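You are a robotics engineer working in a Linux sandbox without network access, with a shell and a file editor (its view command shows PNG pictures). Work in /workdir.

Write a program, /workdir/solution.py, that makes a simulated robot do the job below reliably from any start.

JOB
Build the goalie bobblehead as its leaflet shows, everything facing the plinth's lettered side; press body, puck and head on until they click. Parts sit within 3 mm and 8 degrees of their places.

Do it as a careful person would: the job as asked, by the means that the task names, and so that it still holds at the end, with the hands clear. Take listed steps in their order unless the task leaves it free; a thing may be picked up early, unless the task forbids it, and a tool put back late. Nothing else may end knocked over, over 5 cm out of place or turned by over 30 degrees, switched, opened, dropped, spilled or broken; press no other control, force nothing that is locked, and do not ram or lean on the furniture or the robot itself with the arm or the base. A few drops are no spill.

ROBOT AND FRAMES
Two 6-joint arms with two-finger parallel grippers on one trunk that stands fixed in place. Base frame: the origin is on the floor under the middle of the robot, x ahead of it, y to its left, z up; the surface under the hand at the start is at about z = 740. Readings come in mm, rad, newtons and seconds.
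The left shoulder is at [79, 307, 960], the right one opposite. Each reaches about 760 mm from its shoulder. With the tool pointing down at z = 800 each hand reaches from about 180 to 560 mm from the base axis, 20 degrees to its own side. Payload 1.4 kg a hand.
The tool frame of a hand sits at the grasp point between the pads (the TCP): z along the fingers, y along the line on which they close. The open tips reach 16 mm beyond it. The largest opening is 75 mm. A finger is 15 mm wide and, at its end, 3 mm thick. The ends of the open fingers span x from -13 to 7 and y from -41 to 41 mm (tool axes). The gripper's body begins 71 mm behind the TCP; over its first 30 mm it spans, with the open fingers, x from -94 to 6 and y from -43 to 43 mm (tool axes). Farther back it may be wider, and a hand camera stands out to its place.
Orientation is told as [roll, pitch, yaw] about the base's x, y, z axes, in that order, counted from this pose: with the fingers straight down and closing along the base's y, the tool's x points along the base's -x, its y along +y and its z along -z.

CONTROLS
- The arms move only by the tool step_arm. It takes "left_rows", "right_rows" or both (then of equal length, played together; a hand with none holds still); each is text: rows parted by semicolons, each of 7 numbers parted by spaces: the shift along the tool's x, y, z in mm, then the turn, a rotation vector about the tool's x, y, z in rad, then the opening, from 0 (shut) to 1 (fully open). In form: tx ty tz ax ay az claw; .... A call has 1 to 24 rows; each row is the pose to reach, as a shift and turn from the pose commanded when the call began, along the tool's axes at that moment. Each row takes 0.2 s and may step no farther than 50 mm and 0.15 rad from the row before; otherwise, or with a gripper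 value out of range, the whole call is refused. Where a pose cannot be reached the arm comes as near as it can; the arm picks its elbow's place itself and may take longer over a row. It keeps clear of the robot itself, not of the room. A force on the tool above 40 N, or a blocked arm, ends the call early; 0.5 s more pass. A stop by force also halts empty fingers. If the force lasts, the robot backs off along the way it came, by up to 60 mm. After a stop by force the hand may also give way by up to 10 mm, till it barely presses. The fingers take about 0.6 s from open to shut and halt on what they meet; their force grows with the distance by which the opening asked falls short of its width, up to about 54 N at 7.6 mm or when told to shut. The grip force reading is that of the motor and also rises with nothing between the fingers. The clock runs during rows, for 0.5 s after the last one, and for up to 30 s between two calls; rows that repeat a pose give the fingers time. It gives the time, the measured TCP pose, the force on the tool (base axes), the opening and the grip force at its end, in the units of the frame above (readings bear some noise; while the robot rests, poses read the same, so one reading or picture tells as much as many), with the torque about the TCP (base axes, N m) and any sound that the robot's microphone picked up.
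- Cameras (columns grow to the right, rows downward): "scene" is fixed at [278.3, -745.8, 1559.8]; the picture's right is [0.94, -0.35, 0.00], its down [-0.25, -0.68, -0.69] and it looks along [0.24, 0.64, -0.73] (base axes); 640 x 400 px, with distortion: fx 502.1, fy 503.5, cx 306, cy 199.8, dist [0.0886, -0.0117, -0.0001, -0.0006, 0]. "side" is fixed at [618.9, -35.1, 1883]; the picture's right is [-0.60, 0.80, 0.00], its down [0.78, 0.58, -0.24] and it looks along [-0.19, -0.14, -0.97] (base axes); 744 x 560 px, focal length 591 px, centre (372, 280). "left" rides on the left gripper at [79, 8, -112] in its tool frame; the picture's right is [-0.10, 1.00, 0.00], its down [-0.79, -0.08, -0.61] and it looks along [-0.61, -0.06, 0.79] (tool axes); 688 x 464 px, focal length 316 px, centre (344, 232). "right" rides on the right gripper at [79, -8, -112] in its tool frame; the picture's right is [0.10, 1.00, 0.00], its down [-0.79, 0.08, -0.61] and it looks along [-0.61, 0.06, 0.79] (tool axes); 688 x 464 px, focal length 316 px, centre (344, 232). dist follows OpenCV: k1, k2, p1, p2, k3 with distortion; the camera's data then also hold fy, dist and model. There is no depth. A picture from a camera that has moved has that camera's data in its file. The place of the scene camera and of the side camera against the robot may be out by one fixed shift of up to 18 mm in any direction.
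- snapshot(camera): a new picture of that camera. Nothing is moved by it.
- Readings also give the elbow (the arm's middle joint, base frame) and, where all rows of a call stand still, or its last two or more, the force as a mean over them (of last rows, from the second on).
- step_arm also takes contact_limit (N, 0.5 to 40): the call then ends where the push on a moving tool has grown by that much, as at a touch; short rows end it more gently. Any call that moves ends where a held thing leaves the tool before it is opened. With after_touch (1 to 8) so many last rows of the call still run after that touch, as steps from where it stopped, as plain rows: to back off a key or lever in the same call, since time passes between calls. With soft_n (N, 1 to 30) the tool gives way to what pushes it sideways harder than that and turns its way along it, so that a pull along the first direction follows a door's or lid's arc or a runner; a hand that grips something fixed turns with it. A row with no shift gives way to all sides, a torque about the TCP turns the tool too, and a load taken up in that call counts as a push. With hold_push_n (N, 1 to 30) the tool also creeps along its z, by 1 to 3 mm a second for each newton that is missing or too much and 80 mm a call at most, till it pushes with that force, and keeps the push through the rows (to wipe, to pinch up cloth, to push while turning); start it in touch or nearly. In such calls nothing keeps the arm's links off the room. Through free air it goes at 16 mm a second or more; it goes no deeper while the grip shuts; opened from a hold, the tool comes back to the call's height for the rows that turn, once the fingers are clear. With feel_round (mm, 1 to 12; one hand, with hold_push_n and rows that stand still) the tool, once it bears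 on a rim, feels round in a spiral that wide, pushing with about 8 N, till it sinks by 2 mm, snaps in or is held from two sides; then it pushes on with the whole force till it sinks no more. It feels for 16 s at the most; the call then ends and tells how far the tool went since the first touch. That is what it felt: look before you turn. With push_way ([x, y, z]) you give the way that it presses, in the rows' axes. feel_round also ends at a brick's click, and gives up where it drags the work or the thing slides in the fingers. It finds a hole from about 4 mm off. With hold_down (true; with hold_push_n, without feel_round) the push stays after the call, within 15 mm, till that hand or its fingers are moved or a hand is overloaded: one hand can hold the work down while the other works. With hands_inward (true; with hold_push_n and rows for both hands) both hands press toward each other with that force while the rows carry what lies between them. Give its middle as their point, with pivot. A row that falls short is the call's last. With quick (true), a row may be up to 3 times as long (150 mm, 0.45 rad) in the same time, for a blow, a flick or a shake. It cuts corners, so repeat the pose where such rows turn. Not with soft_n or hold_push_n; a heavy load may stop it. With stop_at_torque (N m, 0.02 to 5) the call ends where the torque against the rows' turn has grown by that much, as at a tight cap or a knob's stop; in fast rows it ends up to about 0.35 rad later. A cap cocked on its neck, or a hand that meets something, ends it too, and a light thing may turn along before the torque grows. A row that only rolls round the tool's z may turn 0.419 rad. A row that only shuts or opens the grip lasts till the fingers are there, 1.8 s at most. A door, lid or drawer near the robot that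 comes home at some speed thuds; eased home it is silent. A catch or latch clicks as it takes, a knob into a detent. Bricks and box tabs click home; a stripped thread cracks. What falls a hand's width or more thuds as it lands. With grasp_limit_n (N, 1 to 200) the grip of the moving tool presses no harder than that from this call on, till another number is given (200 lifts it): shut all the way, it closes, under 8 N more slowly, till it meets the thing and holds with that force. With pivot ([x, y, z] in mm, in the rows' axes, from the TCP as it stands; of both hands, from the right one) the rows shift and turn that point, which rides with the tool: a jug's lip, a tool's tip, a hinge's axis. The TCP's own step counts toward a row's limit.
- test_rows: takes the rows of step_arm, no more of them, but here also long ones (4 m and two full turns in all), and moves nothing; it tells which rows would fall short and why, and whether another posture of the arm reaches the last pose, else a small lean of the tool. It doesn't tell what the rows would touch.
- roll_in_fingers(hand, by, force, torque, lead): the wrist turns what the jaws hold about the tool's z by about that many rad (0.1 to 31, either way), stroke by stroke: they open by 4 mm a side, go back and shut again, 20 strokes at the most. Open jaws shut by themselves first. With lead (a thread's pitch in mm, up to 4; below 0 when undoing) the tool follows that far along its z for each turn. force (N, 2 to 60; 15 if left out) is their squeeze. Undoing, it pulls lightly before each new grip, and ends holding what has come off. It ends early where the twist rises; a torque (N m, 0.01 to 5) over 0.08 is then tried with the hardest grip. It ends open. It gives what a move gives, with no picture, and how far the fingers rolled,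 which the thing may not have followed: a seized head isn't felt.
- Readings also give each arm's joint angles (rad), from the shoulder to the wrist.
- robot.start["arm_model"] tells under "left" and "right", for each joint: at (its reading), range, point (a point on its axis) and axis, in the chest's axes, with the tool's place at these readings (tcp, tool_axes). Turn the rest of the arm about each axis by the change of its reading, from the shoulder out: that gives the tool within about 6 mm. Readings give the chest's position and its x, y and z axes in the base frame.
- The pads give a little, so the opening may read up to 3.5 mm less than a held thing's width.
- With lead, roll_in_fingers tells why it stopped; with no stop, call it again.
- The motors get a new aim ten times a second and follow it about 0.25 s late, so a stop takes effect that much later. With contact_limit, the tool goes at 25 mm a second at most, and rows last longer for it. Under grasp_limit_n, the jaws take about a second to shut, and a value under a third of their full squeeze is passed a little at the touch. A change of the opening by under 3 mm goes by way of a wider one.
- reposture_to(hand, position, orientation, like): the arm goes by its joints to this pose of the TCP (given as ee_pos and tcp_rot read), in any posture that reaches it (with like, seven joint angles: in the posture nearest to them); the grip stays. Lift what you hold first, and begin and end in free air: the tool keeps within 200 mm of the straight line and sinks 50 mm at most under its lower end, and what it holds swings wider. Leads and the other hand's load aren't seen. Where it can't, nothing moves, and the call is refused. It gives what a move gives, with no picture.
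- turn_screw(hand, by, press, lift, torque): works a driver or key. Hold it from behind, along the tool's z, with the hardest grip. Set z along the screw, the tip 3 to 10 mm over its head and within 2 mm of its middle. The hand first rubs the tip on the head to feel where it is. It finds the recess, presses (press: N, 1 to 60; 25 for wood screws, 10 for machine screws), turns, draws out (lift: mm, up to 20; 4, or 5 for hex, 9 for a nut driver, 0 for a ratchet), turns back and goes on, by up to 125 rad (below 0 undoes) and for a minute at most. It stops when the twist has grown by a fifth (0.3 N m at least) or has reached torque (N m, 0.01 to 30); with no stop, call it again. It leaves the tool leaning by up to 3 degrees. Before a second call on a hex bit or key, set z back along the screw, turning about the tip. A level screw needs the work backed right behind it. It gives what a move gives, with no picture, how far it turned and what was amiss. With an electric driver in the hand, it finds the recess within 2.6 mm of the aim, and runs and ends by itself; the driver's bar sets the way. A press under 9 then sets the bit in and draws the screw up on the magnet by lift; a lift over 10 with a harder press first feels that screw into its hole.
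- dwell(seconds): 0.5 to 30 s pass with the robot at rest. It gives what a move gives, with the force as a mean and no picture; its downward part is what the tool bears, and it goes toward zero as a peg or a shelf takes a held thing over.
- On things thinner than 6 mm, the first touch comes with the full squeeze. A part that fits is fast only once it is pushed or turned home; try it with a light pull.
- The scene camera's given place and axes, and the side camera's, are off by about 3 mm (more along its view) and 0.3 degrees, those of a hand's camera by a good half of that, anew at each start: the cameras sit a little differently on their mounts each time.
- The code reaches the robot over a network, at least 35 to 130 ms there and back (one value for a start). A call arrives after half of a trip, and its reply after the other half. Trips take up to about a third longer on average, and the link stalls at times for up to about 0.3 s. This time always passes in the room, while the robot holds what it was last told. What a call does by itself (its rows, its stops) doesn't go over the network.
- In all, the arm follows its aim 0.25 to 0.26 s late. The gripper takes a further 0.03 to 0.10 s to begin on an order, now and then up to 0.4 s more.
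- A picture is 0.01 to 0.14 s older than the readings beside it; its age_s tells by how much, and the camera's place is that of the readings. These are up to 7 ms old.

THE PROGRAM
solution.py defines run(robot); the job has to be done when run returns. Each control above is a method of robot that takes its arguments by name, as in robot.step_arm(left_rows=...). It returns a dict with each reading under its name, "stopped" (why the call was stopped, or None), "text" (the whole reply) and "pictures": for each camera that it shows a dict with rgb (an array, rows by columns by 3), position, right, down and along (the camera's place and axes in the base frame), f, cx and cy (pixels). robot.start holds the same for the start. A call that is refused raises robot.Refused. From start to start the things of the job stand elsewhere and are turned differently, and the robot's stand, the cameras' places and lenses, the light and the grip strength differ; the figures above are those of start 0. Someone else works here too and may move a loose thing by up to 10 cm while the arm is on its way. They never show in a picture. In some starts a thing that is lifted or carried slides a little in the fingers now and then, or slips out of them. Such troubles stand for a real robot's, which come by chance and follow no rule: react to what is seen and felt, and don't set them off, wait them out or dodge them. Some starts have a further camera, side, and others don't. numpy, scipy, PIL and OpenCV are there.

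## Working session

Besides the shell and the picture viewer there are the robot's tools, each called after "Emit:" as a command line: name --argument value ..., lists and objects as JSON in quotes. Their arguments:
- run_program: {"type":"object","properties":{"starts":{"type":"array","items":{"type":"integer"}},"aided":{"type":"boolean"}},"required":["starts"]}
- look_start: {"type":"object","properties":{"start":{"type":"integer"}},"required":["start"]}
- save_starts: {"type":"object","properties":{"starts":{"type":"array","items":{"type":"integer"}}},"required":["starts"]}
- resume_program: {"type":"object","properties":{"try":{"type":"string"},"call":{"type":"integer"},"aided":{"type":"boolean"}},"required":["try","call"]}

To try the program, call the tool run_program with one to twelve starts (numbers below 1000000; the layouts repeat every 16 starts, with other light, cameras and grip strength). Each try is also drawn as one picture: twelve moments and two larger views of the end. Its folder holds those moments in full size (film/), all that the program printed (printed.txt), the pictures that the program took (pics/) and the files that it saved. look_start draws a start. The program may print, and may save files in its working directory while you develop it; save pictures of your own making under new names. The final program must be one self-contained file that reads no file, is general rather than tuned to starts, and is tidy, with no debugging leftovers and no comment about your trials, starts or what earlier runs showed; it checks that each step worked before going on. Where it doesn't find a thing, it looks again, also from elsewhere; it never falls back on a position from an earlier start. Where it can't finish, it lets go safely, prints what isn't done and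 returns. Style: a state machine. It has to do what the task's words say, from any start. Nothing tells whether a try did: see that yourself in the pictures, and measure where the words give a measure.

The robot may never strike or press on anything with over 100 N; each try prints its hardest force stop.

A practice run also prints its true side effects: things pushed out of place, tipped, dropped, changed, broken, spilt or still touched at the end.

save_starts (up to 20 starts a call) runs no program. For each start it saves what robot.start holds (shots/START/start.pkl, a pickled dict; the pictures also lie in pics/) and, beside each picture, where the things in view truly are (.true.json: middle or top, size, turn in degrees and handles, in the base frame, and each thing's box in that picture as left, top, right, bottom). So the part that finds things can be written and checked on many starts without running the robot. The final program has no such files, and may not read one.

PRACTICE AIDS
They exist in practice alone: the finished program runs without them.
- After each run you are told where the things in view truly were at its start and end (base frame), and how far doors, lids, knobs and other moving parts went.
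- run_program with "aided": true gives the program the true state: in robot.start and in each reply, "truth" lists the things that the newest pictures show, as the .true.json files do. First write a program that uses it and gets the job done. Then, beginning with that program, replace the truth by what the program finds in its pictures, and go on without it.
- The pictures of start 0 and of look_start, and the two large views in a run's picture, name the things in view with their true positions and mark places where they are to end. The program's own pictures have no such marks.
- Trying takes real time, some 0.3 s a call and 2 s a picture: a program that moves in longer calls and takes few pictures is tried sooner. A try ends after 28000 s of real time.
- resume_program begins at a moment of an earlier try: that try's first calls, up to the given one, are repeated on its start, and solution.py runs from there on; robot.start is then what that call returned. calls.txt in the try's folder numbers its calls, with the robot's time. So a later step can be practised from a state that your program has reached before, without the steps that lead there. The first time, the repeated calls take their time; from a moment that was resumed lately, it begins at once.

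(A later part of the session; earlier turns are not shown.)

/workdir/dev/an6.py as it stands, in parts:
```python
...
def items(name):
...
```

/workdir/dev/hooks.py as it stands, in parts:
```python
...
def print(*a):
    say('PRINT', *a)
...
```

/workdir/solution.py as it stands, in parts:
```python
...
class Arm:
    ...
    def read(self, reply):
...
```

Emit:
run_program --starts '[206,207,208,209,210,211]'

```text
start 206: the program ran to its end; ended at 496 s after 223 calls; force stops 0; side effects: none; picture: runs/043_start206/film.png
truly, at the start (base frame, mm): backdrop board middle [561.0, -355.0, 791.0], turned -75.0 degrees; goalie stick middle [534.0, -255.0, 787.0], turned -75.0 degrees; goalie body middle [338.0, -200.0, 786.0], turned -72.0 degrees; tiny puck middle [420.0, -228.0, 745.0], turned -153.0 degrees; polar bear head middle [492.0, 113.0, 772.0], turned 174.0 degrees; neck spring middle [343.0, -199.0, 855.0], turned to -0.0 degrees (shut 0.0, open 10.0); slotted rest middle [549.0, -308.0, 748.0], turned -75.0 degrees; bobblehead plinth middle [505.0, -100.0, 752.0], turned -90.0 degrees; yellow button cap middle [480.0, 220.0, 749.0], turned -90.0 degrees; battery cover middle [560.0, 200.0, 758.0], turned -90.0 degrees; blue battery middle [480.0, 288.0, 765.0], turned -90.0 degrees; blue battery middle [545.0, 288.0, 765.0], turned -90.0 degrees
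truly, at the end (base frame, mm): backdrop board middle [539.0, -101.0, 791.0], turned -90.0 degrees; goalie stick middle [473.0, -89.0, 789.0], turned -90.0 degrees; goalie body middle [499.0, -100.0, 798.0], turned -90.0 degrees; tiny puck middle [475.0, -133.0, 763.0], turned -123.0 degrees; polar bear head middle [503.0, -100.0, 883.0], turned -1.0 degrees; thumb nut middle [480.0, 350.0, 747.0], turned -90.0 degrees; small cherry jar middle [-35.0, -472.0, 773.0], turned 180.0 degrees; blue battery middle [480.0, 288.0, 765.0], turned -90.0 degrees; small sage tin middle [-35.0, -562.0, 768.0], turned 180.0 degrees; goal light base middle [520.0, 537.0, 769.0], turned -90.0 degrees; thumb nut middle [545.0, 350.0, 747.0], turned -90.0 degrees; yellow button cap middle [480.0, 220.0, 749.0], turned -90.0 degrees; blue battery middle [545.0, 288.0, 765.0], turned -90.0 degrees; slotted rest middle [549.0, -309.0, 748.0], turned -74.0 degrees; neck spring middle [505.0, -100.0, 866.0], turned to 1.0 degrees (shut 0.0, open 10.0)
truly, parts that move: neck spring turns from 0 (shut) to 10 (open) degrees: -0 at the start, -2.3 to 1.3 on the way, 1 at the end
backdrop: 1.2 mm and 0.4 degrees from its place
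body: 0.3 mm and 0.7 degrees from its place
stick: 1.8 mm and 0.9 degrees from its place
puck: 0.2 mm and 0.6 degrees from its place
head: 0.9 mm and 0.5 degrees from its place

start 207: the program ran to its end; ended at 724 s after 357 calls; force stops 0; side effects: none; picture: runs/043_start207/film.png
truly, at the start (base frame, mm): backdrop board middle [751.0, -22.0, 791.0], turned -45.0 degrees; goalie stick middle [678.0, 51.0, 787.0], turned -45.0 degrees; goalie body middle [363.0, 152.0, 786.0], turned 24.0 degrees; tiny puck middle [442.0, 128.0, 745.0], turned -152.0 degrees; polar bear head middle [519.0, 35.0, 772.0], turned -93.0 degrees; neck spring middle [361.0, 157.0, 855.0], turned to -0.0 degrees (shut 0.0, open 10.0); bobblehead plinth middle [499.0, 216.0, 752.0], turned -45.0 degrees; yellow button cap middle [255.0, 424.0, 749.0], turned -45.0 degrees; battery cover middle [325.0, 467.0, 758.0], turned -45.0 degrees; blue battery middle [252.0, 518.0, 765.0], turned -45.0 degrees; small cherry jar middle [380.0, -429.0, 773.0], turned -135.0 degrees
truly, at the end (base frame, mm): backdrop board middle [523.0, 240.0, 791.0], turned -47.0 degrees; goalie stick middle [468.0, 204.0, 789.0], turned -47.0 degrees; goalie body middle [495.0, 213.0, 798.0], turned -47.0 degrees; tiny puck middle [500.0, 173.0, 763.0], turned -49.0 degrees; polar bear head middle [498.0, 216.0, 883.0], turned 43.0 degrees; mini ginger ale can middle [309.0, -500.0, 784.0], turned -135.0 degrees; blue battery middle [206.0, 472.0, 765.0], turned -45.0 degrees; blue battery middle [252.0, 518.0, 765.0], turned -45.0 degrees; battery cover middle [325.0, 467.0, 758.0], turned -45.0 degrees; yellow button cap middle [255.0, 424.0, 749.0], turned -45.0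 degrees; small cherry jar middle [380.0, -429.0, 773.0], turned -135.0 degrees; thumb nut middle [163.0, 516.0, 747.0], turned -45.0 degrees; small juice box middle [373.0, -564.0, 782.0], turned -135.0 degrees; thumb nut middle [209.0, 562.0, 747.0], turned -45.0 degrees; small sage tin middle [443.0, -493.0, 768.0], turned -135.0 degrees; chilling stone box middle [465.0, -585.0, 758.0], turned -135.0 degrees
truly, parts that move: neck spring turns from 0 (shut) to 10 (open) degrees: -0 at the start, -3 to 1.3 on the way, 1.2 at the end
backdrop: 1.2 mm and 0.1 degrees from its place
body: 0.6 mm and 0.8 degrees from its place
stick: 0.7 mm and 0.7 degrees from its place
puck: 0.2 mm and 2.2 degrees from its place
head: 1.0 mm and 0.5 degrees from its place

start 208: the program ran to its end; ended at 651 s after 311 calls; force stops 0; side effects: none; picture: runs/043_start208/film.png
truly, at the start (base frame, mm): backdrop board middle [575.0, -441.0, 791.0], turned -92.0 degrees; goalie stick middle [578.0, -338.0, 787.0], turned -92.0 degrees; goalie body middle [479.0, 89.0, 786.0], turned 161.0 degrees; tiny puck middle [669.0, 80.0, 745.0], turned 38.0 degrees; polar bear head middle [464.0, -165.0, 772.0], turned 158.0 degrees; slotted rest middle [576.0, -393.0, 748.0], turned -92.0 degrees; thumb nut middle [580.0, 350.0, 747.0], turned -90.0 degrees; blue battery middle [580.0, 288.0, 765.0], turned -90.0 degrees; neck spring middle [477.0, 84.0, 855.0], turned to -0.0 degrees (shut 0.0, open 10.0); small cherry jar middle [65.0, -472.0, 773.0], turned 180.0 degrees; yellow button cap middle [580.0, 220.0, 749.0], turned -90.0 degrees; goal light base middle [620.0, 537.0, 769.0], turned -90.0 degrees; thumb nut middle [645.0, 350.0, 747.0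], turned -90.0 degrees; bobblehead plinth middle [605.0, -100.0, 752.0], turned -90.0 degrees; blue battery middle [645.0, 288.0, 765.0], turned -90.0 degrees; small sage tin middle [65.0, -562.0, 768.0], turned 180.0 degrees
truly, at the end (base frame, mm): backdrop board middle [638.0, -101.0, 791.0], turned -90.0 degrees; goalie stick middle [573.0, -89.0, 789.0], turned -90.0 degrees; goalie body middle [598.0, -101.0, 798.0], turned -90.0 degrees; tiny puck middle [575.0, -134.0, 763.0], turned 78.0 degrees; polar bear head middle [602.0, -101.0, 884.0], turned -1.0 degrees; small cherry jar middle [65.0, -472.0, 773.0], turned 180.0 degrees; small sage tin middle [65.0, -562.0, 768.0], turned 180.0 degrees; mini ginger ale can middle [-35.0, -472.0, 784.0], turned 180.0 degrees; small juice box middle [-35.0, -562.0, 782.0], turned 180.0 degrees; chilling stone box middle [15.0, -642.0, 758.0], turned 180.0 degrees; slotted rest middle [573.0, -394.0, 748.0], turned -92.0 degrees
truly, parts that move: neck spring turns from 0 (shut) to 10 (open) degrees: -0 at the start, -6.8 to 2.5 on the way, 1.5 at the end
backdrop: 0.5 mm and 0.3 degrees from its place
body: 1.1 mm and 0.4 degrees from its place
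stick: 0.6 mm and 0.5 degrees from its place
puck: 0.2 mm and 0.6 degrees from its place
head: 0.3 mm and 0.8 degrees from its place

start 209: the program ran to its end; ended at 606 s after 278 calls; force stops 0; side effects: none; picture: runs/043_start209/film.png
truly, at the start (base frame, mm): backdrop board middle [477.0, -394.0, 791.0], turned -84.0 degrees; goalie stick middle [466.0, -292.0, 787.0], turned -84.0 degrees; goalie body middle [326.0, -311.0, 786.0], turned 169.0 degrees; tiny puck middle [475.0, -49.0, 745.0], turned -39.0 degrees; polar bear head middle [419.0, -519.0, 772.0], turned 25.0 degrees; neck spring middle [325.0, -317.0, 855.0], turned to -0.0 degrees (shut 0.0, open 10.0); bobblehead plinth middle [455.0, -150.0, 752.0], turned -90.0 degrees; yellow button cap middle [430.0, 170.0, 749.0], turned -90.0 degrees; small cherry jar middle [-85.0, -522.0, 773.0], turned 180.0 degrees; small sage tin middle [-85.0, -612.0, 768.0], turned 180.0 degrees; battery cover middle [510.0, 150.0, 758.0], turned -90.0 degrees; blue battery middle [430.0, 238.0, 765.0], turned -90.0 degrees; blue battery middle [495.0, 238.0, 765.0], turned -90.0 degrees; mini ginger ale can middle [-185.0, -522.0, 784.0], turned 180.0 degrees; slotted rest middle [472.0, -347.0, 748.0], turned -84.0 degrees; small juice box middle [-185.0, -612.0, 782.0], turned 180.0 degrees
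truly, at the end (base frame, mm): backdrop board middle [489.0, -151.0, 791.0], turned -90.0 degrees; goalie stick middle [424.0, -138.0, 789.0], turned -90.0 degrees; goalie body middle [449.0, -150.0, 798.0], turned -90.0 degrees; tiny puck middle [426.0, -183.0, 763.0], turned -9.0 degrees; polar bear head middle [453.0, -150.0, 883.0], turned 0.0 degrees; goal light base middle [470.0, 487.0, 769.0], turned -90.0 degrees; thumb nut middle [430.0, 300.0, 747.0], turned -90.0 degrees; slotted rest middle [474.0, -347.0, 748.0], turned -82.0 degrees; blue battery middle [430.0, 238.0, 765.0], turned -90.0 degrees; neck spring middle [455.0, -150.0, 866.0], turned to 1.2 degrees (shut 0.0, open 10.0); thumb nut middle [495.0, 300.0, 747.0], turned -90.0 degrees; blue battery middle [495.0, 238.0, 765.0], turned -90.0 degrees; yellow button cap middle [430.0, 170.0, 749.0], turned -90.0 degrees; small cherry jar middle [-85.0, -522.0, 773.0], turned 180.0 degrees; bobblehead plinth middle [455.0, -150.0, 752.0], turned -90.0 degrees
truly, parts that move: neck spring turns from 0 (shut) to 10 (open) degrees: -0 at the start, -3.5 to 1.2 on the way, 1.2 at the end
grasp: the right arm was stopped: stopped in row 6 (right hand): the held thing left the tool; the commanded pose is now the measured one
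grasp: the body is not in the fingers as it should be
backdrop: 0.6 mm and 0.7 degrees from its place
body: 0.7 mm and 0.3 degrees from its place
stick: 0.4 mm and 2.1 degrees from its place
puck: 0.2 mm and 0.5 degrees from its place
head: 0.3 mm and 1.0 degrees from its place

start 210: the program ran to its end; ended at 656 s after 309 calls; force stops 0; side effects: none; picture: runs/043_start210/film.png
truly, at the start (base frame, mm): backdrop board middle [605.0, 37.0, 791.0], turned -14.0 degrees; goalie stick middle [505.0, 62.0, 787.0], turned -14.0 degrees; goalie body middle [559.0, 223.0, 786.0], turned 125.0 degrees; tiny puck middle [411.0, 109.0, 745.0], turned -36.0 degrees; polar bear head middle [322.0, 147.0, 772.0], turned 175.0 degrees; bobblehead plinth middle [428.0, 216.0, 752.0], turned -45.0 degrees; neck spring middle [555.0, 220.0, 855.0], turned to -0.0 degrees (shut 0.0, open 10.0); battery cover middle [255.0, 467.0, 758.0], turned -45.0 degrees; yellow button cap middle [184.0, 424.0, 749.0], turned -45.0 degrees; goalie bobblehead leaflet middle [596.0, 447.0, 873.0], turned -59.0 degrees; slotted rest middle [559.0, 49.0, 748.0], turned -14.0 degrees; small cherry jar middle [309.0, -429.0, 773.0], turned -135.0 degrees
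truly, at the end (base frame, mm): backdrop board middle [451.0, 238.0, 791.0], turned -45.0 degrees; goalie stick middle [397.0, 201.0, 789.0], turned -45.0 degrees; goalie body middle [423.0, 210.0, 798.0], turned -45.0 degrees; tiny puck middle [429.0, 170.0, 763.0], turned 40.0 degrees; polar bear head middle [426.0, 213.0, 883.0], turned 44.0 degrees; mini ginger ale can middle [238.0, -500.0, 784.0], turned -135.0 degrees; battery cover middle [255.0, 467.0, 758.0], turned -45.0 degrees; small cherry jar middle [309.0, -429.0, 773.0], turned -135.0 degrees; yellow button cap middle [184.0, 424.0, 749.0], turned -45.0 degrees; blue battery middle [182.0, 518.0, 765.0], turned -45.0 degrees; blue battery middle [136.0, 472.0, 765.0], turned -45.0 degrees; small juice box middle [302.0, -564.0, 782.0], turned -135.0 degrees; small sage tin middle [373.0, -493.0, 768.0], turned -135.0 degrees; neck spring middle [427.0, 215.0, 866.0], turned to 0.9 degrees (shut 0.0, open 10.0); thumb nut middle [138.0, 562.0, 747.0], turned -45.0 degrees; chilling stone box middle [394.0, -585.0, 758.0], turned -135.0 degrees
truly, parts that move: neck spring turns from 0 (shut) to 10 (open) degrees: -0 at the start, -1.3 to 2.4 on the way, 0.9 at the end
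insert: the plinth is not seen where it should be
tug: the backdrop is loose in its seat
backdrop: 0.7 mm and 0.6 degrees from its place
body: 0.4 mm and 0.6 degrees from its place
stick: 1.2 mm and 1.7 degrees from its place
puck: 0.3 mm and 0.7 degrees from its place
head: 0.8 mm and 0.5 degrees from its place

start 211: the program ran to its end; ended at 751 s after 303 calls; force stops 0; side effects: none; picture: runs/043_start211/film.png
truly, at the start (base frame, mm): backdrop board middle [272.0, -579.0, 791.0], turned -154.0 degrees; goalie stick middle [365.0, -533.0, 787.0], turned -154.0 degrees; goalie body middle [603.0, -147.0, 786.0], turned -169.0 degrees; tiny puck middle [395.0, -366.0, 745.0], turned 27.0 degrees; polar bear head middle [480.0, -133.0, 772.0], turned 117.0 degrees; slotted rest middle [315.0, -557.0, 748.0], turned -154.0 degrees; bobblehead plinth middle [499.0, -286.0, 752.0], turned -135.0 degrees; goalie bobblehead leaflet middle [626.0, -387.0, 873.0], turned -136.0 degrees; neck spring middle [604.0, -152.0, 855.0], turned to -0.0 degrees (shut 0.0, open 10.0)
truly, at the end (base frame, mm): backdrop board middle [522.0, -310.0, 791.0], turned -135.0 degrees; goalie stick middle [484.0, -256.0, 789.0], turned -135.0 degrees; goalie body middle [494.0, -282.0, 798.0], turned -135.0 degrees; tiny puck middle [454.0, -289.0, 763.0], turned 29.0 degrees; polar bear head middle [497.0, -285.0, 884.0], turned -44.0 degrees; slotted rest middle [315.0, -557.0, 748.0], turned -154.0 degrees; neck spring middle [499.0, -286.0, 866.0], turned to 1.3 degrees (shut 0.0, open 10.0); bobblehead plinth middle [498.0, -286.0, 752.0], turned -135.0 degrees; goalie bobblehead leaflet middle [626.0, -387.0, 873.0], turned -136.0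 degrees
truly, parts that move: neck spring turns from 0 (shut) to 10 (open) degrees: -0 at the start, -4.5 to 3 on the way, 1.3 at the end
carry: the right arm was stopped: stopped in row 11 (right hand): the held thing left the tool; the commanded pose is now the measured one
backdrop: 0.3 mm and 0.6 degrees from its place
body: 0.5 mm and 0.5 degrees from its place
stick: 0.4 mm and 0.2 degrees from its place
puck: 0.5 mm and 0.4 degrees from its place
head: 0.3 mm and 0.8 degrees from its place
```

```bash
cd /workdir && cmp solution.py dev/solution_v4_clean.txt && cmp solution.py runs/043_start211/solution.py && echo "solution.py is the version tried"; python3 - <<'E'
import numpy as np
# true end centres (backdrop, stick, body, puck, head) and yaw of backdrop, stick, body, head
R={200:([(639,-150,791),(574,-139,789),(599,-150,798),(576,-183,763),(603,-150,883)],(-90,-90,-90,0)),
201:([(589,-150,791),(524,-138,789),(549,-150,798),(525,-183,763),(553,-150,883)],(-90,-90,-90,0)),
202:([(488,-201,791),(423,-189,789),(449,-201,798),(425,-234,763),(453,-201,883)],(-90,-90,-90,0)),
203:([(488,-202,791),(423,-189,789),(448,-201,798),(424,-234,763),(452,-201,884)],(-91,-91,-91,-1)),
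204:([(588,-149,791),(525,-137,789),(550,-149,798),(526,-182,763),(554,-149,883)],(-90,-90,-90,0)),
205:([(539,-200,791),(474,-188,789),(499,-200,798),(476,-233,763),(504,-200,883)],(-90,-90,-90,0)),
206:([(539,-101,791),(473,-89,789),(499,-100,798),(475,-133,763),(503,-100,883)],(-90,-90,-90,-1)),
207:([(523,240,791),(468,204,789),(495,213,798),(500,173,763),(498,216,883)],(-47,-47,-47,43)),
208:([(638,-101,791),(573,-89,789),(598,-101,798),(575,-134,763),(602,-101,884)],(-90,-90,-90,-1)),
209:([(489,-151,791),(424,-138,789),(449,-150,798),(426,-183,763),(453,-150,883)],(-90,-90,-90,0)),
210:([(451,238,791),(397,201,789),(423,210,798),(429,170,763),(426,213,883)],(-45,-45,-45,44)),
211:([(522,-310,791),(484,-256,789),(494,-282,798),(454,-289,763),(497,-285,884)],(-135,-135,-135,-44))}
N=np.array([(34,0,791),(-31,11,789),(-6,0,798),(-29,-33,763),(-1.5,0,883.3)])
for s,(P,y) in R.items():
    P=np.array(P,float); a=np.radians(y[2]+90); M=np.array([[np.cos(a),-np.sin(a),0],[np.sin(a),np.cos(a),0],[0,0,1]])
    d=(P-P[2])@M-(N-N[2]); print(s,'mm off, against the body:',np.linalg.norm(d,axis=1).round(1),'yaw off:',y[0]-y[2],y[1]-y[2],y[3]-90-y[2])
E
```

```text
solution.py is the version tried
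200 mm off, against the body: [0.  0.  0.  0.  0.6] yaw off: 0 0 0
201 mm off, against the body: [0.  1.  0.  1.  0.6] yaw off: 0 0 0
202 mm off, against the body: [1.  1.4 0.  1.  0.6] yaw off: 0 0 0
203 mm off, against the body: [0.3 0.6 0.  0.6 0.9] yaw off: 0 0 0
204 mm off, against the body: [2.  1.  0.  1.  0.6] yaw off: 0 0 0
205 mm off, against the body: [0.  1.  0.  0.  0.6] yaw off: 0 0 0
206 mm off, against the body: [1.  1.  0.  1.  0.6] yaw off: 0 0 -1
207 mm off, against the body: [1.3 1.2 0.  0.7 0.4] yaw off: 0 0 0
208 mm off, against the body: [0.  1.  0.  0.  0.9] yaw off: 0 0 -1
209 mm off, against the body: [1.  1.  0.  0.  0.6] yaw off: 0 0 0
210 mm off, against the body: [0.4 1.1 0.  1.1 0.4] yaw off: 0 0 -1
211 mm off, against the body: [0.4 0.6 0.  0.4 0.7] yaw off: 0 0 1
```

View /workdir/runs/043_start211/film.png

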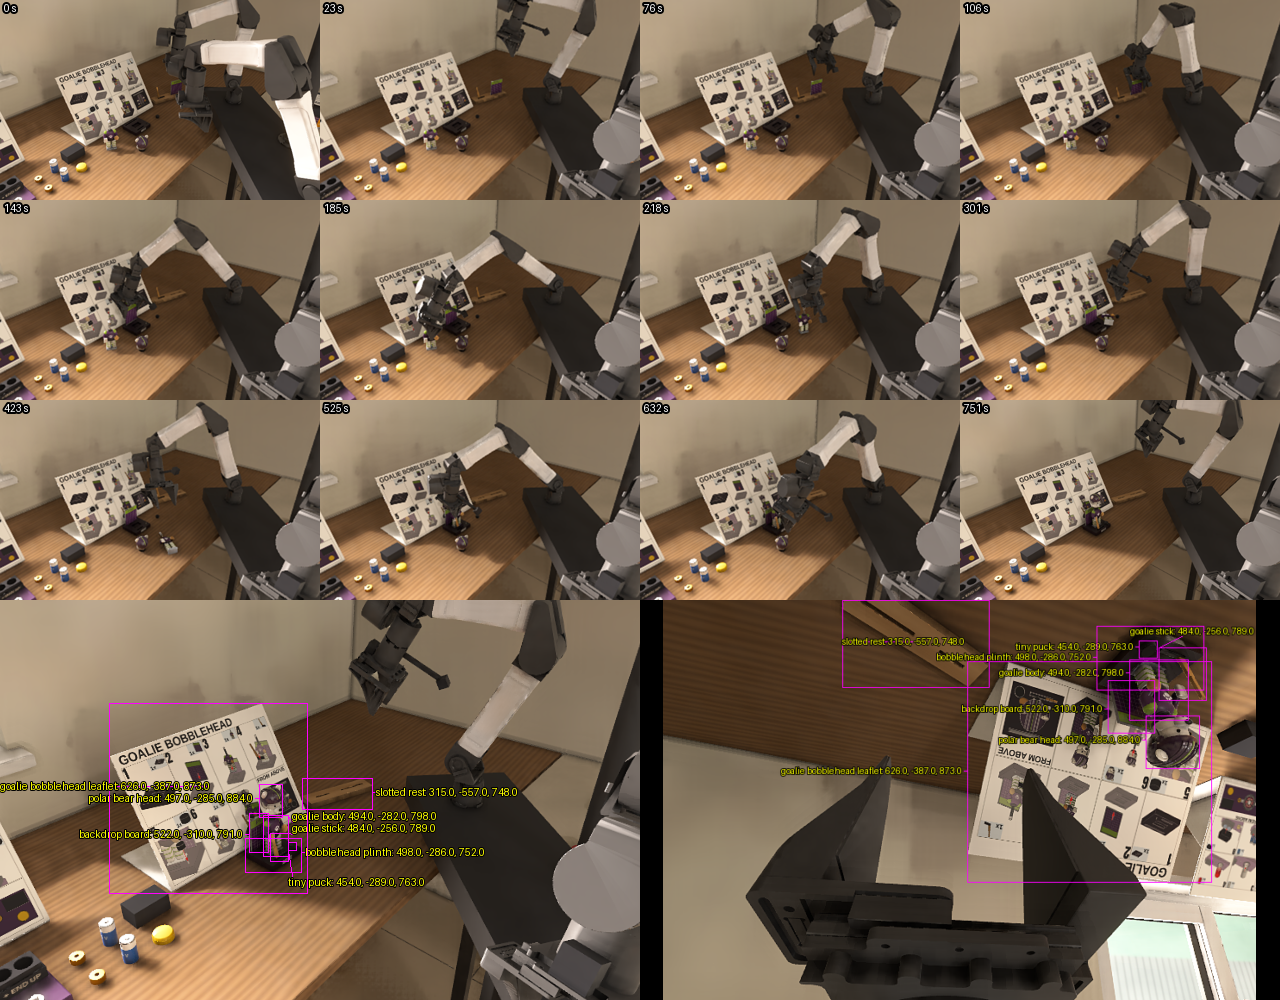

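```bash
cd /workdir && cmp solution.py dev/solution_v4_clean.txt && echo "identical to the tried build" && python3 -c "import ast;ast.parse(open('solution.py').read());print('parses')" && wc -l solution.py && grep -nE "open\(|np\.load|pickle|imread|imwrite|truth" solution.py | head
```

```text
identical to the tried build
parses
2251 solution.py
```

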